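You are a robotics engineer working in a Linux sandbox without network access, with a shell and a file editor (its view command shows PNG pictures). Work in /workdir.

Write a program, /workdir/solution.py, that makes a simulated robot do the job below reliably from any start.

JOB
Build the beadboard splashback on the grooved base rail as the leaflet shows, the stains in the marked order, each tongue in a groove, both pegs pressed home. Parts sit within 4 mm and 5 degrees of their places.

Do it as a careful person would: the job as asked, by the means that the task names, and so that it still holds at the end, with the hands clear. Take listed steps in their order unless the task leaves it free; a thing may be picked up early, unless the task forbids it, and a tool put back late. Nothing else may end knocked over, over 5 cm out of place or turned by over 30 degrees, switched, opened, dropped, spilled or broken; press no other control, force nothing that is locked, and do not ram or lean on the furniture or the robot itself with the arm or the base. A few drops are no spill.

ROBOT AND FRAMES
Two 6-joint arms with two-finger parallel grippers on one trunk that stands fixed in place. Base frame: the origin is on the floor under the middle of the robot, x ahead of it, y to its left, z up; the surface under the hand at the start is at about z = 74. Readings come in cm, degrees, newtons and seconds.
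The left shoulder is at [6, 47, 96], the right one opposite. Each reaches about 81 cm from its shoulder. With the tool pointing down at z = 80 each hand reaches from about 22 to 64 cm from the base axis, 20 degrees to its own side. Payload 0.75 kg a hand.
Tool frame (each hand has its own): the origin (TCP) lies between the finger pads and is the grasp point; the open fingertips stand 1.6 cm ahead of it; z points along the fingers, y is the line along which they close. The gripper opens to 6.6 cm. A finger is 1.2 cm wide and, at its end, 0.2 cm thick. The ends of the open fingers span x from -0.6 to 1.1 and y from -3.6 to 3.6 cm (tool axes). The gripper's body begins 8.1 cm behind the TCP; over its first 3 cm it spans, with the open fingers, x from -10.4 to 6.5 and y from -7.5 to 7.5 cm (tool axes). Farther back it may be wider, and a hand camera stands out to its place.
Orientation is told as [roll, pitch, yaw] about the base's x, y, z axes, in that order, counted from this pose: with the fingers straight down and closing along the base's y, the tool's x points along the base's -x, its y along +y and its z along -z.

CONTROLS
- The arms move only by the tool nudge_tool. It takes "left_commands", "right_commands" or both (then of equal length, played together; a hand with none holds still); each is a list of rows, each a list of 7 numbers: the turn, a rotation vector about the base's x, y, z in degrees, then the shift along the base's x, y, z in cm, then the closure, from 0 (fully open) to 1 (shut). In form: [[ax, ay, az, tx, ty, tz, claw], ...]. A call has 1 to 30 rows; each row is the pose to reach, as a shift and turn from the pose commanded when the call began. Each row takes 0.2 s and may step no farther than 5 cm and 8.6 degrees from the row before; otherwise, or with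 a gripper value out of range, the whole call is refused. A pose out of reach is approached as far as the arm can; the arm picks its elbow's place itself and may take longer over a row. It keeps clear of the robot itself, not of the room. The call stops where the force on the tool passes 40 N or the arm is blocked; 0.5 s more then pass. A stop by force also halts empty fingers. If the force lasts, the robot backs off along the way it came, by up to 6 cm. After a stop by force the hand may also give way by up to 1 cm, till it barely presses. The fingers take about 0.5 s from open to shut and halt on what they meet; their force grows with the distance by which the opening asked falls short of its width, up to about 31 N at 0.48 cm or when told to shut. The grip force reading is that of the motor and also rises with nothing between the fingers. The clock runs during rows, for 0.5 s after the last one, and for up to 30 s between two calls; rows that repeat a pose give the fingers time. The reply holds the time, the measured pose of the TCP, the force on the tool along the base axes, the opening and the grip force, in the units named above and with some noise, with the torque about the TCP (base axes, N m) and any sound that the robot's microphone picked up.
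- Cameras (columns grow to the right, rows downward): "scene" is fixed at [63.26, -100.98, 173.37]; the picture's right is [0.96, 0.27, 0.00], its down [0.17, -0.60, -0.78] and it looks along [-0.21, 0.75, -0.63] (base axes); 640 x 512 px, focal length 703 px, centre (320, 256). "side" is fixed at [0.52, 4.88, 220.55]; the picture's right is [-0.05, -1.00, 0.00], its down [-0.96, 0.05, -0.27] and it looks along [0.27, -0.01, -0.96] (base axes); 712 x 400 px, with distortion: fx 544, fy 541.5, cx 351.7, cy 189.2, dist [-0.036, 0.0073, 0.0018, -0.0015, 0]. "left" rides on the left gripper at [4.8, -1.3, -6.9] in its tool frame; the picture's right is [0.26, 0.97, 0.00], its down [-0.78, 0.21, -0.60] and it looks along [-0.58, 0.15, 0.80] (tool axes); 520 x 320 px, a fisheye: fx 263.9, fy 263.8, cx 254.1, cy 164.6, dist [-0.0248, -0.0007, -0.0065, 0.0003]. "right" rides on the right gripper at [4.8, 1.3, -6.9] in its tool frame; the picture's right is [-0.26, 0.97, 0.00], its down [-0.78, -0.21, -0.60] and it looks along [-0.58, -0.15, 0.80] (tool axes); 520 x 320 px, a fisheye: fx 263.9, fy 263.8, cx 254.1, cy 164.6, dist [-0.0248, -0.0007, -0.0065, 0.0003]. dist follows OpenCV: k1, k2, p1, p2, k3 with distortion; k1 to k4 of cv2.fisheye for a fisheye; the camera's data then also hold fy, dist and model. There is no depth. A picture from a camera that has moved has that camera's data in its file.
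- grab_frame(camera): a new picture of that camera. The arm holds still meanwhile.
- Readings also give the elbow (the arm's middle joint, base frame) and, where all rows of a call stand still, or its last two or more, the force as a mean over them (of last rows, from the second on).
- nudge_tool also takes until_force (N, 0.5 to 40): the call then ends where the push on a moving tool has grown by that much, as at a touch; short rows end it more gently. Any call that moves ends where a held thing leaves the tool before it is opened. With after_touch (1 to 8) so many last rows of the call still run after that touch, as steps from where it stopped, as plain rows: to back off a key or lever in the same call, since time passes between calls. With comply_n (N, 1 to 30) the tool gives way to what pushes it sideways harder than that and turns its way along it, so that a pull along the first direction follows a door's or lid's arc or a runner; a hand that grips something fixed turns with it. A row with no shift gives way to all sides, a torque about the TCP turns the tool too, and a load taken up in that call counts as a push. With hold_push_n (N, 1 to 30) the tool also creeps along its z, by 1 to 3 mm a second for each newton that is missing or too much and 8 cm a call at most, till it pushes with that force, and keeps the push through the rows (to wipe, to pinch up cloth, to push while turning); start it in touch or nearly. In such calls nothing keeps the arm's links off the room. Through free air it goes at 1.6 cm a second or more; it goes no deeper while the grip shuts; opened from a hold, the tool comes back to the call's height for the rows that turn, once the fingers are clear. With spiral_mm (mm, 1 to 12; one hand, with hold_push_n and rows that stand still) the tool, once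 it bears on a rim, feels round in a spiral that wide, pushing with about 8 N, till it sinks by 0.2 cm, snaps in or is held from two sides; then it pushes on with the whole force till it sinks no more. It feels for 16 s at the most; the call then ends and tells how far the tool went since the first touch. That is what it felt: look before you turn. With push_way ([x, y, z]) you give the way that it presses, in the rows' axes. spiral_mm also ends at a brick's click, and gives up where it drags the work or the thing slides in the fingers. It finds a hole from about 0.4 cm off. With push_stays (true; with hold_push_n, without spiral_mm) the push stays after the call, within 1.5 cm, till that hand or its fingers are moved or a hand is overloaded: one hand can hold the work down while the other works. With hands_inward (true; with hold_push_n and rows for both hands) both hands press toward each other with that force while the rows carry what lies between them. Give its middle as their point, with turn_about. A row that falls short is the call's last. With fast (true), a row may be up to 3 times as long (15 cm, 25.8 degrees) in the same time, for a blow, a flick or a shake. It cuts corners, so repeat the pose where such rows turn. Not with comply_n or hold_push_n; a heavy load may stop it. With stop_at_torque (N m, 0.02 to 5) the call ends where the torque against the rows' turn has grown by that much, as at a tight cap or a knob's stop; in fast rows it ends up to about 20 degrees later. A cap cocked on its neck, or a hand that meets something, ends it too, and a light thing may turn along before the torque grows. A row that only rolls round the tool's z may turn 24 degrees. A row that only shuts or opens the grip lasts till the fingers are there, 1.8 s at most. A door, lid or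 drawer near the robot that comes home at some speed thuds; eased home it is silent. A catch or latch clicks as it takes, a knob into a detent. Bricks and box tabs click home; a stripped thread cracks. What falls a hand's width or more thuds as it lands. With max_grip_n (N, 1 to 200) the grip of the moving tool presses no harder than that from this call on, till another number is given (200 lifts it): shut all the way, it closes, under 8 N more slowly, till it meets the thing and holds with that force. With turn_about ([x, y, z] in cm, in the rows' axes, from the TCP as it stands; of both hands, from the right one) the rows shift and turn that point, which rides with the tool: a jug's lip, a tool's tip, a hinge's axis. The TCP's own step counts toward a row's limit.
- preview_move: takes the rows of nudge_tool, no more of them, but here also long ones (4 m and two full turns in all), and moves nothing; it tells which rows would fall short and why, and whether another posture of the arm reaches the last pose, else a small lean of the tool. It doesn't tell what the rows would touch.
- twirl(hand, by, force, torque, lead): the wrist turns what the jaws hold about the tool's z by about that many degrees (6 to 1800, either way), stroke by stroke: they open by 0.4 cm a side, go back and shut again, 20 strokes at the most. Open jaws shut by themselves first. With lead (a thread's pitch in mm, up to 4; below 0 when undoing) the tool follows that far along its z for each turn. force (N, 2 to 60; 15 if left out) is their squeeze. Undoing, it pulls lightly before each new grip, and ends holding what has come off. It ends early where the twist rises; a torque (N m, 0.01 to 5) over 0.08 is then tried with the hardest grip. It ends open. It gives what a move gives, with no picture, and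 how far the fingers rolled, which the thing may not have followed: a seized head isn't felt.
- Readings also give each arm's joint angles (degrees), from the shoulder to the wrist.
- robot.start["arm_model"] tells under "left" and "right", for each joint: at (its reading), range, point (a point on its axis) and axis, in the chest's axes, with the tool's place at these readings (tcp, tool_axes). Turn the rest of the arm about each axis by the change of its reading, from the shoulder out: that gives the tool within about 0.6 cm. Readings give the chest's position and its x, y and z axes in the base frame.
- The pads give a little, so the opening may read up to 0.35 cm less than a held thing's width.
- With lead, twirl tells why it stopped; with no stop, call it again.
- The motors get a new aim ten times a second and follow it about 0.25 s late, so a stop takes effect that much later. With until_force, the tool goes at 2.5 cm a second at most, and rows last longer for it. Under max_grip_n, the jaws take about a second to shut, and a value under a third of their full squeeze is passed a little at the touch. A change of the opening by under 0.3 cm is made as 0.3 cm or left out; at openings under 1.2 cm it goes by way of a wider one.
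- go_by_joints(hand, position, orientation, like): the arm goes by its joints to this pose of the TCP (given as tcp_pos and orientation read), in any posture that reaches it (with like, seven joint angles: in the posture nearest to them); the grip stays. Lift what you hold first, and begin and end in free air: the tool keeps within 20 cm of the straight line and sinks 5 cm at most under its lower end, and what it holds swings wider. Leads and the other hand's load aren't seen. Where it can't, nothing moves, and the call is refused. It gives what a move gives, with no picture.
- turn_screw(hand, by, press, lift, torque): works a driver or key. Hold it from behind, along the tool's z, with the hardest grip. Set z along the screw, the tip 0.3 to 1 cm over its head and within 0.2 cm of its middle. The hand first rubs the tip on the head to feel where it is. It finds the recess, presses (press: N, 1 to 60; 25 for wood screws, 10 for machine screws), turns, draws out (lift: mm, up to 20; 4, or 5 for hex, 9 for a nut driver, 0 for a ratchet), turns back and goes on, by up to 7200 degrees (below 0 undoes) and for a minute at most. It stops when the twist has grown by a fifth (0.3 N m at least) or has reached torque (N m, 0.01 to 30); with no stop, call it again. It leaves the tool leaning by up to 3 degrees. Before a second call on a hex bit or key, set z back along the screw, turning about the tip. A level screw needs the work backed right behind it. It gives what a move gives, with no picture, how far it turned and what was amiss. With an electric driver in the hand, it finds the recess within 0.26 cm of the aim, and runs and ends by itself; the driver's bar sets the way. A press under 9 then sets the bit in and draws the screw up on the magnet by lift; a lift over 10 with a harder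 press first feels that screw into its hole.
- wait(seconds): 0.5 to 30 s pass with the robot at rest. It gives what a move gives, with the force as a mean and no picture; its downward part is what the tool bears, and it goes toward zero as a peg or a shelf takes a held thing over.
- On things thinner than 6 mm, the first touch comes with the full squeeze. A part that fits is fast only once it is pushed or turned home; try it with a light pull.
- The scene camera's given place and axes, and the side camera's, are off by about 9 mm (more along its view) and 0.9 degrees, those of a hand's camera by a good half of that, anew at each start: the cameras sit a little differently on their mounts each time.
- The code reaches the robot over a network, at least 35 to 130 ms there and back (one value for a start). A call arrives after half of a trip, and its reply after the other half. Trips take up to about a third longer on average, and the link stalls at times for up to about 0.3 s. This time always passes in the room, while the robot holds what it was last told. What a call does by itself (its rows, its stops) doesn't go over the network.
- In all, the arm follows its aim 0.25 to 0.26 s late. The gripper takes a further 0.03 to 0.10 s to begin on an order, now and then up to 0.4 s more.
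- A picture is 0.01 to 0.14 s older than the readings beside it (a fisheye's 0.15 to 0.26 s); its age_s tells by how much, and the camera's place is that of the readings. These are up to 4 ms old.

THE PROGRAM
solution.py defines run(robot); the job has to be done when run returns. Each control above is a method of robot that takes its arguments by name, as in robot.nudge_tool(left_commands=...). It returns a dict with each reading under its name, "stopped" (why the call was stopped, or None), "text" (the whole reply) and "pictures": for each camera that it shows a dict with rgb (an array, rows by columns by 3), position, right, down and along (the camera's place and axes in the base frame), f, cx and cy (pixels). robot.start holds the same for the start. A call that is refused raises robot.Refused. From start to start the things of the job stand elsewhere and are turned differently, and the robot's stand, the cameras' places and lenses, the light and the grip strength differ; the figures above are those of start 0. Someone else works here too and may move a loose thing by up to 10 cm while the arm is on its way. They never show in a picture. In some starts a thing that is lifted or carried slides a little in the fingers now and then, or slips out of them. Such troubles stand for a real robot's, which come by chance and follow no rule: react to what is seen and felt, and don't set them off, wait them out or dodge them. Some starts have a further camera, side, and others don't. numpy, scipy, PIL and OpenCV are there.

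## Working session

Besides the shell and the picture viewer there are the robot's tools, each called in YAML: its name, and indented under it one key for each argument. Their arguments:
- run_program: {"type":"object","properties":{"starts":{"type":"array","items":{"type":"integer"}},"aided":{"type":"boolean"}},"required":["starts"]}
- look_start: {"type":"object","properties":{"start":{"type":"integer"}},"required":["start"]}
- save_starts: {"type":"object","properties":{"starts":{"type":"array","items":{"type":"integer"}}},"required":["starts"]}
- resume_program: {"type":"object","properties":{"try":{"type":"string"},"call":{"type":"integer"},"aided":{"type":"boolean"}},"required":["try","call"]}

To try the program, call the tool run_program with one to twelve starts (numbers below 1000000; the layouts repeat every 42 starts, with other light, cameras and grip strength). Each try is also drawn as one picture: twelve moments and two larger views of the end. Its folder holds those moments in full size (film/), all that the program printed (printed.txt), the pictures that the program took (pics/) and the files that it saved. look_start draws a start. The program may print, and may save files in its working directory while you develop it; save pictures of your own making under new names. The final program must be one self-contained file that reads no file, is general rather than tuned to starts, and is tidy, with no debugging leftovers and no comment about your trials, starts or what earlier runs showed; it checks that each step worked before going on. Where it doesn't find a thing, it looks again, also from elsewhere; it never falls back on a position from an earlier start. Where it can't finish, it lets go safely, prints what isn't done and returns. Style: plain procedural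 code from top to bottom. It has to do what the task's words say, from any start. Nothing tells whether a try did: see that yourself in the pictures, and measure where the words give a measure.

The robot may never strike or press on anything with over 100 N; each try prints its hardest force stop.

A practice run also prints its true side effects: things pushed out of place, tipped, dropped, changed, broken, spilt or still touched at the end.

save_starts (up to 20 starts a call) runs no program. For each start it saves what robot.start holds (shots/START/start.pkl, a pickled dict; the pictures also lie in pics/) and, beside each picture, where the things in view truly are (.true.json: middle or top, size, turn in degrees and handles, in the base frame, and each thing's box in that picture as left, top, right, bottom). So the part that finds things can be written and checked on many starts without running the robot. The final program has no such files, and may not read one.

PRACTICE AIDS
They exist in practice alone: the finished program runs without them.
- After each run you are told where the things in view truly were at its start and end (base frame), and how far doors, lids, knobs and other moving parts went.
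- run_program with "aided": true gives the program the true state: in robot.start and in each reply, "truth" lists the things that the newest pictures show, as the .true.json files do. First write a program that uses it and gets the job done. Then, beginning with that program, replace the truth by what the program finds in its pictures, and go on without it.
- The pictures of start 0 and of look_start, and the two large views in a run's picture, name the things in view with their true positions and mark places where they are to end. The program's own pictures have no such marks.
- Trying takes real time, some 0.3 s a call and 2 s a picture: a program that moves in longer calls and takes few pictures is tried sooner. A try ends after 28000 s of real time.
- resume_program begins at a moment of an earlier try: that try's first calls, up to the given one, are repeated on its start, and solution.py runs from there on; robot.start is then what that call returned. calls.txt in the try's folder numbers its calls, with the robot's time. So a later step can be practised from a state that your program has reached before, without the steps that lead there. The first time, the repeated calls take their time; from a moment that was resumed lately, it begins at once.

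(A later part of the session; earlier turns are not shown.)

```bash
cd /workdir; cat src/p4*.py src/p5*.py
```

```text
# ---------------------------------------------------------------- pictures

def project(lens, points):
    """Pixels of points given in the camera's frame."""
    x, y, z = points[..., 0], points[..., 1], points[..., 2]
    k = lens.get("dist")
    if lens.get("model") == "fisheye":
        radius = np.hypot(x, y) + 1e-9
        angle = np.minimum(np.arctan2(radius, z), 1.5)
        scale = angle * np.polyval([*k[3::-1], 1], angle ** 2) / radius
        x, y = x * scale, y * scale
    else:
        x, y = x / np.maximum(z, 1), y / np.maximum(z, 1)
        if k is not None:
            r2 = np.minimum(x * x + y * y, 2)
            scale = np.polyval([k[4], k[1], k[0], 1], r2)
            x, y = (x * scale + 2 * k[2] * x * y + k[3] * (r2 + 2 * x * x),
                    y * scale + 2 * k[3] * x * y + k[2] * (r2 + 2 * y * y))
    return np.stack([lens["f"] * x + lens["cx"], lens.get("fy", lens["f"]) * y + lens["cy"]], -1)


def pixels(shot, points):
    return project(shot.lens, (points - shot.T[:3, 3]) @ shot.T[:3, :3])


def sample(image, uv):
    """Bilinear values of a picture at pixels uv; zero outside it."""
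    flat = uv.reshape(-1, 2).astype(np.float32)
    padded = np.pad(flat, ((0, 512 - len(flat) % 512), (0, 0))).reshape(-1, 512, 2)
    values = cv2.remap(image, padded, None, cv2.INTER_LINEAR).reshape((-1,) + image.shape[2:])
    return values[:len(flat)].reshape(uv.shape[:-1] + image.shape[2:])


def grey_gains(rgb):
    """Channel gains that make the picture's commonest tint, that of the table, neutral."""
    small = cv2.resize(rgb.astype(np.float32), None, fx=0.25, fy=0.25, interpolation=cv2.INTER_AREA).reshape(-1, 3)
    small = small[(small.min(1) > 35) & (small.max(1) < 170)]
    tints = np.log(small[:, [0, 2]] / small[:, [1]])
    centre = np.zeros(2)
    for width in (0.12, 0.08, 0.05, 0.04, 0.03, 0.03):
        weights = np.exp(-((tints - centre) ** 2).sum(1) / (2 * width ** 2)) + 1e-9
        centre = weights @ tints / weights.sum()
    return np.exp([-centre[0], 0, -centre[1]]).astype(np.float32)


def make_shot(picture, gains):
    """A picture with its camera's pose, colour features, and how much each pixel looks like wood or unlike the table."""
    turn = Rotation.from_matrix(np.array([picture["right"], picture["down"], picture["along"]]).T).as_matrix()
    rgb = picture["rgb"].astype(np.float32) * gains
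    soft = cv2.GaussianBlur(rgb, (0, 0), 1.0)
    warmth = (soft[..., 0] - soft[..., 2]) / (soft.sum(2) + 40)
    mix = np.array([[1 / 3, 1 / 3, 1 / 3], [1.5, 0, -1.5], [-0.5, 1, -0.5]], np.float32)
    usable = np.zeros(warmth.shape, np.uint8)
    usable[3:-3, 3:-3] = 1
    if picture.get("model") == "fisheye":
        rows, columns = np.indices(warmth.shape)
        usable[np.hypot(columns - picture["cx"], rows - picture["cy"]) > 0.96 * picture["f"]] = 0
    shot = Record(lens={k: v for k, v in picture.items() if k != "rgb"}, T=pose(turn, picture["position"]),
                  rgb=soft, features=cv2.GaussianBlur(rgb, (0, 0), 0.6) @ mix.T,
                  wood=np.clip((warmth - 0.02) / 0.05, 0, 1), usable=usable)
    spots = grid(np.arange(32, 66, 1.5), np.arange(-45, 45, 1.5), [TABLE])
    uv = pixels(shot, spots[in_view(shot, spots)])
    greys = sample(soft.mean(2), uv)[sample(shot.wood, uv) < 0.2]
    shot.level = level = np.median(greys) if len(greys) > 40 else 110.0
    bright = (soft.mean(2) - min(1.4 * level, 0.55 * level + 115)) / min(0.3 * level, 0.3 * (255 - level))
    shot.solid = np.maximum(shot.wood, np.clip(bright, 0, 1)).astype(np.float32)
    return shot


def solids(things):
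    """All boxes of these things: inverse poses, centres, half sizes."""
    boxes = [(inv(t.T), box.mean(0), (box[1] - box[0]) / 2) for t in things for box in t.shape.boxes]
    return [np.array(column) for column in zip(*boxes)]


def first_hit(origin, rays, things):
    """How far along each ray (in lengths of the ray) the first of the things is met; infinite if none."""
    if not things:
        return np.full(len(rays), np.inf)
    inverses, centres, halves = solids(things)
    start = (inverses[:, :3, :3] @ origin + inverses[:, :3, 3] - centres)[..., None]
    way = inverses[:, :3, :3] @ rays.T + 1e-9
    middle, half = -start / way, halves[..., None] / abs(way)
    near, far = (middle - half).max(1), (middle + half).min(1)
    return np.where((near < far) & (near > 0), near, np.inf).min(0)


def in_view(shot, points):
    uv = pixels(shot, points)
    return (sample(shot.usable, uv) > 0) & ((points - shot.T[:3, 3]) @ shot.T[:3, 2] > 1)


def outline(shot, thing):
    """The visible points of a thing's outline: place, pixel, outward normal, whether the table is behind, weight."""
    eye = shot.T[:3, 3]
    S = thing.shape.samples @ thing.T[:3, :3].T
    S[:, 0] += thing.T[:3, 3]
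    facing = np.einsum("nij,nj->ni", S[:, 2:], eye - S[:, 0]) > 0
    S = S[facing[:, 0] != facing[:, 1]]
    S = S[in_view(shot, S[:, 0])]
    points, runs = S[:, 0], S[:, 1]
    outward = unit(np.cross(runs, points - eye))
    outward *= np.sign((outward * (S[:, 2] + S[:, 3])).sum(1))[:, None]
    uv = pixels(shot, points)
    along = (pixels(shot, points + 0.1 * runs) - uv) * 10
    normals = unit(along[:, ::-1] * [1, -1])
    normals *= np.sign(((pixels(shot, points + 0.05 * outward) - uv) * normals).sum(1))[:, None]
    distance = norm(points - eye, axis=1)
    others = obstacles(thing) + [thing]
    clear = first_hit(eye, points + 0.07 * unit(S[:, 2] + S[:, 3]) - eye, others) > 1 - 0.02 / distance
    clear &= norm(along, axis=1) * distance / shot.lens["f"] > 0.15 * norm(runs, axis=1)
    beside = points + outward * (2.5 * distance / shot.lens["f"])[:, None] - eye
    clear &= np.isinf(first_hit(eye, beside, [thing])) | (thing.kind == "fixture")
    ground = apply(inv(state.fixture.T), eye + beside * ((TABLE - eye[2]) / np.minimum(beside[:, 2], -1e-6))[:, None])
    plain = np.isinf(first_hit(eye, beside, others)) & (abs(ground[:, 0]) < 48) & (abs(ground[:, 1] + 2) < 24)
    weights = np.minimum(norm(along, axis=1) / 4, 1)
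    return points[clear], uv[clear], normals[clear], plain[clear], weights[clear]


def edge_profiles(shot, uv, normals, plain, offsets):
    """Along each normal: the picture's gradient, and how much it looks like a thing's outline (0 to 1)."""
    line = uv[:, None] + offsets[None, :, None] * normals[:, None]
    across, along = normals[:, None], normals[:, None, ::-1] * [1, -1]
    change = sum(sample(shot.features, line - across / 2 + k * along) -
                 sample(shot.features, line + across / 2 + k * along) for k in (-0.8, 0.8)) / 2
    gradient = norm(change, axis=2)
    solid, wood = (np.clip(1.6 * (sample(image, line - 2.5 * across) - sample(image, line + 2.5 * across)), 0, 1)
                   for image in (shot.solid, shot.wood))
    likeness = gradient ** 2 / (gradient ** 2 + 50) * np.where(plain[:, None], solid, 0.3 + 0.5 * wood)
    return gradient, likeness * sample(shot.usable, line)


def edge_rows(shot, points, uv, normals, centre):
    """How far each outline point moves along its normal, in pixels, for a small shift and turn about centre."""
    slope = np.stack([((pixels(shot, points + 0.01 * e) - uv) * normals).sum(1) / 0.01 for e in np.eye(3)], 1)
    return np.c_[slope, np.cross(points - centre, slope)]


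def best_guess(rows, likeness, weights, offsets, mean, covariance):
    """The shift and turn, drawn about mean, that lays the outline best on the edges."""
    random = np.random.default_rng(len(rows))
    step = offsets[1] - offsets[0]
    centre, spread, stiffness = mean, covariance, inv(covariance)
    for _ in range(7):
        blur = max(1.0, 0.25 * np.sqrt(np.mean(((rows @ spread) * rows).sum(1))))
        table = cv2.GaussianBlur(likeness.astype(np.float32), (0, 0), blur / step, sigmaY=0.01,
                                 borderType=cv2.BORDER_CONSTANT) * (weights * blur)[:, None]
        guesses = centre + random.normal(size=(700, 6)) @ np.linalg.cholesky(spread).T
        columns = np.clip(np.rint((guesses @ rows.T - offsets[0]) / step), 0, len(offsets) - 1).astype(int)
        scores = table[np.arange(len(rows)), columns].sum(1)
        scores -= 0.004 * weights.sum() * (((guesses - mean) @ stiffness) * (guesses - mean)).sum(1)
        best = guesses[np.argsort(-scores)[:35]]
        centre, spread = best.mean(0), 0.9 * np.cov(best.T) + 0.1 * spread
    return centre


def fit_outline(shots, thing, mover, covariance):
    """Moves mover (the thing, or the shot's camera) until the thing's outline lies on the pictures' edges.

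    Returns the share of the outline that found an edge, its length, and the normal equations of the edges.
    """
    sign = 1 if mover is thing else -1
    expected, stiffness = mover.T.copy(), inv(covariance)
    result = Record(share=0.0, length=0.0, H=np.zeros((6, 6)), g=np.zeros(6))
    for stage, reach in enumerate((None, None, 4.0, 2.5, 2.0)):
        seen = [(shot, *outline(shot, thing)) for shot in shots]
        seen = [entry for entry in seen if len(entry[1])]
        if sum(len(entry[1]) for entry in seen) < 8:
            return result
        rows = sign * np.concatenate([edge_rows(s, P, uv, n, mover.T[:3, 3]) for s, P, uv, n, _, _ in seen])
        weights = np.concatenate([entry[5] for entry in seen])
        if reach is None:
            spread = covariance * (1.0, 0.15)[stage]
            doubt = np.sqrt(np.mean(((rows @ spread) * rows).sum(1)))
            if doubt < 1.2:
                continue
            offsets = np.linspace(-1, 1, 81) * min(3.5 * doubt + 3, 70)
        else:
            offsets = np.arange(-reach - 0.5, reach + 0.6, 0.5)
        profiles = [edge_profiles(s, uv, n, plain, offsets) for s, _, uv, n, plain, _ in seen]
        gradient, likeness = (np.concatenate(column) for column in zip(*profiles))
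        if reach is None:
            mover.T = nudged(mover.T, best_guess(rows, likeness, weights, offsets, np.zeros(6), spread))
            continue
        peaks = (gradient[:, 1:-1] >= gradient[:, :-2]) & (gradient[:, 1:-1] > gradient[:, 2:])
        merit = peaks * likeness[:, 1:-1] * np.sqrt(gradient[:, 1:-1]) * np.exp(-(offsets[1:-1] / reach) ** 2)
        index, column = np.arange(len(rows)), merit.argmax(1) + 1
        before, peak, after = (gradient[index, column + k] for k in (-1, 0, 1))
        found = offsets[column] + np.clip(0.25 * (before - after) / np.minimum(before - 2 * peak + after, -1e-6), -1, 1)
        trust = likeness[index, column] * (merit.max(1) > 0)
        move, away = np.zeros(6), gap(mover.T, expected)
        for _ in range(5):
            misses = rows @ move - found
            pull = weights * trust / (1 + (misses / (0.3 * reach)) ** 2) ** 2 / 0.7 ** 2
            result.H = rows.T @ (rows * pull[:, None])
            move -= np.linalg.solve(result.H + stiffness, rows.T @ (pull * misses) + stiffness @ (away + move))
        mover.T = nudged(mover.T, move)
        misses = rows @ move - found
        result.g = rows.T @ (pull * misses)
        result.length = weights.sum()
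        result.share = weights[(abs(misses) < 1) & (trust > 0.12)].sum() / result.length
    return result


def spread_of(T, shifts, turns):
    """Covariance in the base's axes from standard deviations (cm, degrees) along the axes of T."""
    axes = np.kron(np.eye(2), T[:3, :3])
    return axes @ np.diag(np.r_[shifts, np.multiply(turns, DEG)] ** 2) @ axes.T


# ---------------------------------------------------------------- where the hands truly are
# Each arm has a list of corrections, fitted to its camera's pictures of the rail and the racks:
# base (6), camera mount (6), and for each joint an offset, a give under gravity and two waves.

CORRECTION_DOUBT = np.r_[1.6, 1.6, 0.4, np.array([0.3, 0.3, 1.2]) * DEG, 0.35, 0.35, 0.6, np.full(3, 0.25 * DEG),
                         np.array([1, 1.5, 1.5, 2, 2, 2]) * DEG, np.array([0.01, 0.15, 0.15, 1, 1, 0.01]) * DEG,
                         np.full(12, 0.4 * DEG)]
PICTURE_NOISE = np.diag(np.r_[np.full(3, 0.04), np.full(3, 0.09 * DEG)] ** 2)


def joint_errors(arm, u, corrections):
    offset, give, sine, cosine = corrections[12:].reshape(4, 6)
    return offset + give * gravity_torque(arm, u) + sine * np.sin(u) + cosine * np.cos(u)


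def base_error(arm, corrections):
    return shift(*arm.shoulder) @ twist(corrections[:6]) @ shift(*-arm.shoulder)


def true_links(arm, u, corrections=None):
    corrections = arm.corrections if corrections is None else corrections
    base = base_error(arm, corrections)
    return [base @ frame for frame in links(arm, u + joint_errors(arm, u, corrections))]


def tool_pose(arm):
    return true_links(arm, arm.joints)[-1]


def camera_mount(arm, corrections=None):
    return arm.mount @ twist((arm.corrections if corrections is None else corrections)[6:12])


def solve(arm, T):
    """Joint readings at which the tool is truly at T."""
    goal = joints_for(arm, inv(base_error(arm, arm.corrections)) @ T)
    return goal - joint_errors(arm, goal - joint_errors(arm, goal, arm.corrections), arm.corrections)


def camera_slopes(arm, u):
    """Camera poses for an array of joint readings, and their change with each correction."""
    def cameras(corrections):
        return true_links(arm, u, corrections)[-1] @ camera_mount(arm, corrections)

    now = cameras(arm.corrections)
    moved = np.stack([cameras(arm.corrections + 1e-5 * e) for e in np.eye(len(arm.corrections))], 1)
    turn = moved[..., :3, :3] @ np.swapaxes(now[:, None, :3, :3], -1, -2)
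    slopes = np.concatenate([moved[..., :3, 3] - now[:, None, :3, 3], turn[..., [2, 0, 1], [1, 2, 0]]], -1)
    return now, np.swapaxes(slopes, 1, 2) / 1e-5


def calibrate(arm):
    """Fits the arm's corrections to all its sightings so far."""
    for _ in range(3 if len(arm.sightings) < 6 else 1):
        H = np.diag(CORRECTION_DOUBT ** -2.0)
        g = H @ arm.corrections
        H[6:12, 6:12] += arm.finger_fit.H
        g[6:12] += arm.finger_fit.H @ (arm.corrections[6:12] - arm.finger_fit.mount)
        poses, slopes = camera_slopes(arm, np.array([s.joints for s in arm.sightings]))
        for sighting, T, J in zip(arm.sightings, poses, slopes):
            miss = gap(T, sighting.T)
            weight = 1 if sighting is arm.sightings[-1] else 1 / (1 + miss @ sighting.H @ miss / 60)
            H += weight * J.T @ sighting.H @ J
            g += weight * J.T @ (sighting.H @ miss + sighting.g)
        arm.covariance = inv(H)
        arm.corrections = arm.corrections - arm.covariance @ g


def register(arm, shot):
    """Finds the camera's true pose from the rail and the racks, and learns from it."""
    poses, slopes = camera_slopes(arm, arm.joints[None])
    shot.T = poses[0]
    fit = fit_outline([shot], state.fixture, shot, slopes[0] @ arm.covariance @ slopes[0].T + 2 * PICTURE_NOISE)
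    shot.share = fit.share
    if fit.share < 0.45 or fit.length < 25:
        shot.T = poses[0]
        return False
    soften = inv(np.eye(6) + fit.H @ PICTURE_NOISE)
    arm.sightings.append(Record(joints=arm.joints, T=shot.T, H=soften @ fit.H, g=soften @ fit.g))
    calibrate(arm)
    return True


FINGER_LINES = [((0.87, 0.24, 1.6), (1.7, 1.96, -2.5), np.linspace(0.06, 0.85, 24)),
                ((0.6, 0, 1.6), (-0.11, 0, 1.6), np.linspace(0.25, 0.75, 5)),
                ((-0.11, 0, 1.6), (-1.58, 0.41, -2.5), np.linspace(0.06, 0.95, 24))]


def fit_fingers(arm, shots):
    """Finds how the camera sits on the hand from the dark, open fingers in its pictures."""
    grey = np.mean([shot.features[..., 0] for shot in shots], 0)
    light = np.mean([np.log(shot.features[..., 0] + 25) for shot in shots], 0)
    view = Record(lens=shots[0].lens, T=arm.mount)
    lines = np.array([(np.add(a, f * np.subtract(b, a)), np.subtract(b, a), (0.2, 0.65, -0.45))
                      for a, b, fractions in FINGER_LINES for f in fractions])
    lines[:, [0, 2], 1] += OPENING / 2
    points, runs, middles = np.concatenate([lines, lines * [1, -1, 1]]).transpose(1, 0, 2)

    def seen():
        uv = pixels(view, points)
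        normals = unit((pixels(view, points + 0.01 * runs) - uv)[:, ::-1] * [1, -1])
        return uv, normals * np.sign(((uv - pixels(view, middles)) * normals).sum(1))[:, None]

    steps = np.arange(-1.3, 1.31, 0.1)
    guesses = grid(steps, steps, np.arange(-2, 2.1, 0.2))
    uv, normals = project(view.lens, apply(inv(view.T), points) - guesses[:, None]), seen()[1]
    soft = cv2.GaussianBlur(light, (0, 0), 1.2)
    inside, outside = sample(soft, uv - 2.5 * normals), sample(soft, uv + 2.5 * normals)
    scores = (np.clip(outside - inside, -0.3, 0.3) * (inside > 1) * (outside > 1)).sum(1)
    mount = np.r_[guesses[np.argmax(scores - 0.3 * (guesses ** 2).sum(1))], 0, 0, 0]
    stiffness = np.diag(CORRECTION_DOUBT[6:12] ** -2.0)
    for reach in (6, 4, 3, 2, 2, 2):
        view.T = arm.mount @ twist(mount)
        uv, normals = seen()
        offsets = np.arange(-reach - 1, reach + 1.1, 0.5)
        line = uv[:, None] + offsets[None, :, None] * normals[:, None]
        rise, slope = (sample(im, line[:, 2:]) - sample(im, line[:, :-2]) for im in (light, grey))
        index, column = np.arange(len(uv)), rise[:, 1:-1].argmax(1) + 1
        before, peak, after = (slope[index, column + k] for k in (-1, 0, 1))
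        found = offsets[column + 1] + np.clip(0.25 * (before - after) / np.minimum(before - 2 * peak + after, -1e-6), -1, 1)
        rows = -edge_rows(view, points, uv, normals, view.T[:3, 3]) @ np.kron(np.eye(2), view.T[:3, :3])
        pull = np.clip(rise[index, column] / 0.1, 0, 1) ** 2 * (uv[:, 1] < len(grey) - 8)
        pull = pull / (1 + (found / (0.4 * reach)) ** 2) ** 2
        H = rows.T @ (rows * pull[:, None])
        mount = mount + np.linalg.solve(H + stiffness, rows.T @ (pull * found) - stiffness @ mount)
    H = inv(np.eye(6) + H @ np.diag(np.r_[np.full(3, 0.04), np.full(3, 0.3 * DEG)] ** 2)) @ H
    return Record(mount=mount, H=H, share=np.mean(abs(found) < 1))


def begin_calibration(arm, picture):
    arm.gains = grey_gains(picture["rgb"])
    arm.mount = inv(links(arm, arm.joints)[-1]) @ make_shot(picture, arm.gains).T
    arm.corrections = np.zeros(len(CORRECTION_DOUBT))
    arm.covariance = np.diag(CORRECTION_DOUBT ** 2)
    arm.finger_fit = Record(mount=np.zeros(6), H=np.zeros((6, 6)))
    arm.sightings = []


FINGER_SECTIONS = ((1.7, (-0.3, 0.95), (0, 0.3)), (-2.5, (-1.65, 1.8), (0, 2.05)),
                   (-3.6, (-2.3, 2.3), (-0.2, 3.6)), (-5.5, (-3.6, 2.8), (-0.2, 4.2)), (-8, (-6, 2), (-0.2, 5)))


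def mask_fingers(arm, shot):
    """Marks the pixels that the hand's own fingers cover as unusable."""
    into_camera = inv(camera_mount(arm))
    cover = np.zeros_like(shot.usable)
    for side in (-1, 1):
        rings = [grid(xs, side * (arm.width / 2 + np.array(ys)), [z]) for z, xs, ys in FINGER_SECTIONS]
        for a, b in zip(rings, rings[1:]):
            corners = np.concatenate([a + (b - a) * f for f in (0, 0.33, 0.67, 1)])
            uv = project(shot.lens, apply(into_camera, corners)).round().astype(np.int32)
            cv2.fillConvexPoly(cover, cv2.convexHull(uv), 1)
    shot.usable[cv2.dilate(cover, np.ones((7, 7), np.uint8)) > 0] = 0
```

```bash
cd /workdir; cat src/p6*.py src/p7*.py
```

```text
# ---------------------------------------------------------------- room to move

FINGER_TAPER = np.array([(-7.5, -3, 3, 2.8), (-5.5, -2.7, 2.7, 2.6), (-2.5, -1.6, 1.7, 2.0), (1.6, -0.6, 0.9, 0.25)])
AMPLE = 3.0
TABLE_HALF_WIDTH = 60.0


def hand_balls(arm, opening):
    """Balls (x, y, z, radius) in the tool's frame that cover the hand."""
    balls = [(4.8, -1.3 * arm.side, -6.9, 2.2), (0, 0, -12, 4.4), (0, 0, -16, 4.4), (0, 0, -20, 4.4)]
    for z in (1.6, 0.7, -0.3, -1.4, -2.5, -4, -5.5, -7):
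        low, high, thick = (np.interp(z, FINGER_TAPER[:, 0], FINGER_TAPER[:, k]) for k in (1, 2, 3))
        balls += [(x, side * (opening / 2 + y), z, 0) for x in np.linspace(low, high, 2 if z > -2 else 3)
                  for y in (0, thick) for side in (-1, 1)]
    return np.r_[balls, grid([-1.6, 1.6], np.linspace(-6.2, 6.2, 6), [-9.2], [2]),
                 grid([-8.8, -6.8, -4.6], [-0.9, 0.9], [-11.4, -9.1], [2.1])]


def hand_shape(arm, opening):
    half, camera = opening / 2, -1.3 * arm.side
    return Record(boxes=np.array([(-1.4, 1.5, -half - 1.4, half + 1.4, -1, 1.6),
                                  (-2.7, 2.7, -half - 2.6, half + 2.6, -7.5, -1), (-3, 3, -7.5, 7.5, -11, -7.5),
                                  (-3.6, 3.6, -3.6, 3.6, -23, -8), (-10.4, -3, -2.3, 2.3, -13, -7.5),
                                  (3, 6.5, camera - 1.6, camera + 1.6, -9, -5.3)]).reshape(-1, 3, 2).transpose(0, 2, 1))


def body_of(arm):
    """The hand, forearm and upper arm as things."""
    frames = true_links(arm, arm.joints)
    limb = Record(boxes=np.array([[(-4, -4, -3), (4.5, 4, 33)]]))
    return [Record(T=frames[6], shape=hand_shape(arm, arm.width)), Record(T=frames[2], shape=limb),
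            Record(T=frames[1] @ spin(1, arm.crank), shape=limb)]


def other(arm):
    return state.arms[arm is state.arms[0]]


def room(points, radii, things):
    """For each set of balls (sets by balls by 3), their least distance from the things, up to AMPLE."""
    least = np.full(len(points), AMPLE)
    for thing in things:
        boxes = thing.shape.boxes
        low, high = boxes[:, 0].min(0), boxes[:, 1].max(0)
        extent = abs(thing.T[:3, :3]) @ (high - low) / 2 + AMPLE
        sets, balls = np.nonzero((abs(points - apply(thing.T, (low + high) / 2)) < extent + radii[:, None]).all(2))
        local = apply(inv(thing.T), points[sets, balls])[:, None]
        beyond = np.maximum(boxes[:, 0] - local, local - boxes[:, 1])
        distance = norm(np.maximum(beyond, 0), axis=2) + np.minimum(beyond.max(2), 0)
        np.minimum.at(least, sets, distance.min(1) - radii[balls])
    return least


def clearance(arm, path, opening, things, carried=()):
    """The least distance of the arm, and of points that it carries, from the things and the table, pose by pose."""
    frames = true_links(arm, path)
    hand, fore = hand_balls(arm, opening), grid([0], [0], np.arange(2, 29, 4), [4.2])
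    hand = np.r_[hand, np.c_[np.reshape(carried, (-1, 3)), np.zeros(len(carried))]]
    points = np.concatenate([apply(frames[6], hand[:, :3]), apply(frames[2], fore[:, :3])], 1)
    radii = np.r_[hand[:, 3], fore[:, 3]]
    sideways = abs((points[:, :len(hand)] - state.fixture.T[:3, 3]) @ state.fixture.T[:3, 0]) + hand[:, 3]
    return np.minimum.reduce([room(points, radii, things), (points[..., 2] - radii).min(1) - TABLE + 0.2,
                              TABLE_HALF_WIDTH - sideways.max(1)])


def free_way(arm, path):
    """Clearance along a path for the arm as it is now, with what it holds, from everything else."""
    carried = apply(arm.grip, arm.held.shape.skin) if arm.held else ()
    return clearance(arm, path, max(arm.width, arm.opening), obstacles(arm.held) + body_of(other(arm)), carried)


def joint_line(corners):
    """Joint readings along straight lines through the corners, at most some 2 cm apart at the hand."""
    counts = np.ceil(abs(np.diff(corners, axis=0)) @ [60, 55, 45, 25, 30, 12] / 2).astype(int)
    return np.concatenate([np.linspace(a, b, count, endpoint=False)
                           for a, b, count in zip(corners, corners[1:], counts)] + [corners[-1:], corners[-1:]])


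def ways_out(arm, u):
    """The joint readings u, and those from which the tool is drawn back or up by a few cm with the most room."""
    tool = true_links(arm, u)[-1]
    moves = grid((-7, 0, 7), (-7, 0, 7), (0, 5, 10)) - 3 * tool[:3, 2]
    outs = solve(arm, np.array([shift(*move) @ tool for move in moves]))
    outs = outs[np.isfinite(strain(outs)) & (abs(outs - u).max(1) < 45 * DEG)]
    least = sum(free_way(arm, u + share * (outs - u)) for share in (0.25, 0.5, 1)) if len(outs) else []
    return np.r_[[u], outs[np.argsort(least)[:-4:-1]]]


def find_route(arm, goal):
    """A short path of joint readings to goal that keeps clear of everything, or None."""
    random = np.random.default_rng(1)
    start = arm.joints
    ends = free_way(arm, np.array([start, goal]))
    if ends[1] < min(ends[0], 0) - 0.5:
        return None
    exits, entries = ways_out(arm, start), ways_out(arm, goal)
    routes = [np.array([start, a, b, goal]) for a in exits for b in entries]
    for size in np.geomspace(0.15, 1.2, 400):
        a, b = random.choice(exits), random.choice(entries)
        vias = a + np.sort(random.uniform(-0.1, 1.1, (2, 1)), 0) * (b - a)
        vias += size * (random.normal(size=(2, 6)) * [0.3, 0.25, 0.3, 0.4, 0.4, 0.4] + [0, -0.4, 0.1, 0, 0, 0])
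        routes.append(np.r_[[start, a], np.clip(vias, JOINT_LOW + 0.05, JOINT_HIGH - 0.05), [b, goal]])
    for corners in sorted(routes, key=lambda c: norm(np.diff(c, axis=0) * [3, 3, 2, 1, 1, 1], axis=1).sum()):
        path = joint_line(corners)
        steps = np.arange(len(path))
        need = np.minimum(2.2, np.minimum(ends[0] + 0.2 * steps, ends[1] + 0.2 * steps[::-1]) - 0.3)
        if all((free_way(arm, path[::skip]) >= need[::skip]).all() for skip in (5, 1)):
            return path
    return None


# ---------------------------------------------------------------- moving

class Setback(Exception):
    """Raised when a step has not gone as planned and has to be begun anew."""


def take_in(reply):
    """Notes a reply's readings, and moves what is held along with the hands."""
    for arm in state.arms:
        take_reading(arm, reply)
        if arm.held:
            arm.held.T = tool_pose(arm) @ arm.grip


def send(arms, paths, touching=False, **options):
    """One call that takes the arms through joint readings, a row each."""
    commands = {}
    for arm, path in zip(arms, paths):
        if not np.isfinite(path).all():
            raise Setback("a pose is out of reach")
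        origin, rows = links(arm, arm.command)[-1], []
        for before, u in zip(np.r_[[arm.aim], path], path):
            arm.slack = np.clip(arm.slack + (u - before) / (0.1 * DEG), -1, 1)
            arm.command = u + lag(arm, u, arm.slack)
            move = gap(links(arm, arm.command)[-1], origin)
            rows.append([*(move[3:] / DEG).tolist(), *move[:3].tolist(), 1 - arm.opening / OPENING])
        arm.aim = path[-1]
        commands[arm.name + "_commands"] = rows
    reply = state.robot.nudge_tool(**commands, **options)
    take_in(reply)
    for arm in arms:
        if reply["stopped"] or options:
            arm.slack = np.zeros(6)
            arm.aim, arm.command = arm.joints, arm.joints + lag(arm, arm.joints, arm.slack)
        elif not touching:
            arm.command += 0.5 * (arm.joints - arm.aim)
    for arm in arms:
        if arm.held and arm.opening == 0 and arm.width < 0.25:
            raise Setback(f"the {arm.held.kind} slipped out of the fingers")
    return reply


def glide(arms, paths, pace=3.5, touching=False):
    """Takes the arms along paths of joint readings, easing in and out, at most pace cm a row."""
    paths = [np.r_[[arm.aim], path] for arm, path in zip(arms, paths)]
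    if not np.isfinite(paths).all():
        raise Setback("a pose is out of reach")
    steps = []
    for arm, path in zip(arms, paths):
        tools = links(arm, path)[-1]
        moves = np.array([gap(B, A) for A, B in zip(tools, tools[1:])])
        steps += [norm(moves[:, :3], axis=1) / pace, norm(moves[:, 3:], axis=1) / (1.9 * DEG * pace),
                  abs(np.diff(path, axis=0)).max(1) / (2.5 * DEG * pace)]
    progress = np.r_[0, np.cumsum(np.max(steps, 0) + 1e-6)]
    calls = int(np.ceil(progress[-1] / 22))
    for call in range(calls):
        share = np.linspace(0, 1, 2 + int(1.3 * progress[-1] / calls))[1:]
        marks = (call + 0.5 * share + 0.25 * (1 - np.cos(np.pi * share))) * progress[-1] / calls
        reply = send(arms, [np.stack([np.interp(marks, progress, u) for u in path.T], 1) for path in paths], touching)
        if reply["stopped"] and not touching:
            raise Setback("the arm was stopped: " + reply["stopped"])
    return reply


def resting_joints(arm):
    return np.array([-18 * arm.side, -8, 85, 0, 85, 0]) * DEG


def travel(arm, goal):
    """Takes the arm through free air to these joint readings; an empty other hand makes way if it must."""
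    if not np.isfinite(goal).all():
        raise Setback("a pose is out of reach")
    path = find_route(arm, goal)
    if path is None and not other(arm).held:
        aside = find_route(other(arm), resting_joints(other(arm)))
        if aside is not None:
            glide([other(arm)], [aside[1:]])
            path = find_route(arm, goal)
    if path is None:
        raise Setback(f"the {arm.name} arm finds no free way")
    glide([arm], [path[1:]])


def rest(arm):
    """Takes the arm up and aside."""
    if abs(arm.joints - resting_joints(arm)).max() > 3 * DEG:
        travel(arm, resting_joints(arm))


def aimed_pose(arm):
    return true_links(arm, arm.aim)[-1]


def straight(arms, goals, pace=1.0, touching=False):
    """Moves the tools along straight lines to their goals."""
    count = max(len(between(aimed_pose(arm), goal)) for arm, goal in zip(arms, goals))
    lines = [np.array([nudged(aimed_pose(arm), f * gap(goal, aimed_pose(arm))) for f in np.linspace(0, 1, count)[1:]])
             for arm, goal in zip(arms, goals)]
    return glide(arms, [solve(arm, line) for arm, line in zip(arms, lines)], pace, touching)


def set_fingers(arms, opening):
    for arm in arms:
        arm.opening = opening
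    send(arms, [arm.aim[None] for arm in arms], touching=True)


# ---------------------------------------------------------------- looking

def cover(shot, things, margin):
    """Which pixels these things cover, grown by margin."""
    mask = np.zeros_like(shot.usable)
    for thing in things:
        for low, high in thing.shape.boxes + [[-margin], [margin]]:
            long = np.argmax(high - low)
            cuts = np.linspace(low[long], high[long], 2 + int((high - low)[long] / 5))
            for a, b in zip(cuts, cuts[1:]):
                low[long], high[long] = a, b
                points = apply(inv(shot.T) @ thing.T, grid(*np.linspace(low, high, 3).T))
                points = points[points[:, 2] > 0.3 * norm(points, axis=1)]
                if len(points) > 2:
                    cv2.fillConvexPoly(mask, cv2.convexHull(project(shot.lens, points).round().astype(np.int32)), 1)
    return mask > 0


def hand_shot(arm, picture):
    shot = make_shot(picture, arm.gains)
    arm.joints = joints_for(arm, shot.T @ inv(arm.mount))
    shot.T = tool_pose(arm) @ camera_mount(arm)
    mask_fingers(arm, shot)
    shot.usable[cover(shot, body_of(other(arm)), 0.3)] = 0
    register(arm, shot)
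    if arm.held:
        arm.held.T = tool_pose(arm) @ arm.grip
        shot.T = tool_pose(arm) @ camera_mount(arm)
    return shot


def take_shot(arm):
    """A picture from the hand's camera, with its true pose."""
    time.sleep(0.3)
    return hand_shot(arm, state.robot.grab_frame(camera=arm.name)["pictures"][arm.name])


def frames_along(ways):
    """Poses whose z axes point along these ways."""
    ways = unit(np.asarray(ways, float))
    return spin(2, np.arctan2(ways[..., 1], ways[..., 0])) @ spin(1, np.arccos(ways[..., 2]))


def viewpoint(arm, target, toward, distance, subject=None):
    """Joint readings from which the camera sees target, as nearly as may be from the side that toward points to."""
    random = np.random.default_rng(2)
    ways = unit(unit(np.array(toward, float)) + random.normal(size=(90, 3)) * np.linspace(0, 0.8, 90)[:, None])
    ranges = distance * np.exp((0.5 + random.normal(size=90)) * np.linspace(0, 0.35, 90)).clip(0.8, None)
    rolls = spin(2, np.arange(16) * np.pi / 8) @ inv(frames_along([-0.34, 0.09 * arm.side, 0.94]))
    tools = frames_along(-ways)[:, None] @ rolls
    eyes = target + ranges[:, None] * ways
    tools[..., :3, 3] = eyes[:, None] - tools[..., :3, :3] @ camera_mount(arm)[:3, 3]
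    u = solve(arm, tools)
    hidden = first_hit(target, eyes - target, obstacles(subject, state.fixture) + body_of(other(arm))) < 1
    costs = 3 * norm(ways - ways[0], axis=1) + 3 * abs(np.log(ranges / distance)) + 5 * hidden
    costs = (costs[:, None] + strain(u) + 0.25 * np.nan_to_num(norm(u - arm.joints, axis=2))).ravel()
    u = u.reshape(-1, 6)[np.argsort(costs)[:min(300, np.isfinite(costs).sum())]]
    for group in np.array_split(u, 10):
        free = np.nonzero(free_way(arm, group) > 2.5)[0]
        if len(free):
            return group[free[0]]
    if distance > 45:
        raise Setback(f"the {arm.name} camera finds no place to look from")
    return viewpoint(arm, target, toward, 1.5 * distance, subject)


def look_at(arm, target, toward, distance=22.0, subject=None):
    """A picture of target, from the side that toward (in the panel's axes) points to."""
    travel(arm, viewpoint(arm, target, state.fixture.T[:3, :3] @ toward, distance, subject))
    return take_shot(arm)


def spread_about(T, shifts, turns, thing):
    """Covariance of a thing's pose when it shifts and turns by these deviations about the frame T."""
    lever = np.eye(6)
    lever[:3, 3:] = np.cross(np.eye(3), thing.T[:3, 3] - T[:3, 3]).T
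    return lever @ spread_of(T, shifts, turns) @ lever.T


def look_over_half(arm):
    """Pictures of the arm's half of the table, from above and from the front."""
    rest(other(arm))
    views = ((20, -10, (0, -0.2, 1)), (28, -14, (0.4, -0.4, 1)), (24, 4, (0.2, -0.1, 1)),
             (8, 6, (0.4, -0.2, 1)), (4, -12, (0.3, 0, 1)), (12, -2, (0.1, -1, 0.8)))
    return [look_at(arm, in_panel(-arm.side * x, y)[:3, 3], np.multiply(toward, (-arm.side, 1, 1)), 32) for x, y, toward in views]


def look_over_table():
    return [shot for arm in state.arms for shot in look_over_half(arm)]


def survey():
    """Takes each camera over its half of the table, and learns from that where the hands truly are."""
    firsts = [hand_shot(arm, state.robot.start["pictures"][arm.name]) for arm in state.arms]
    shots = []
    for arm, first in zip(state.arms, firsts):
        own = [first] + look_over_half(arm)
        arm.finger_fit = fit_fingers(arm, own)
        calibrate(arm)
        calibrate(arm)
        shots += own
    return shots
```

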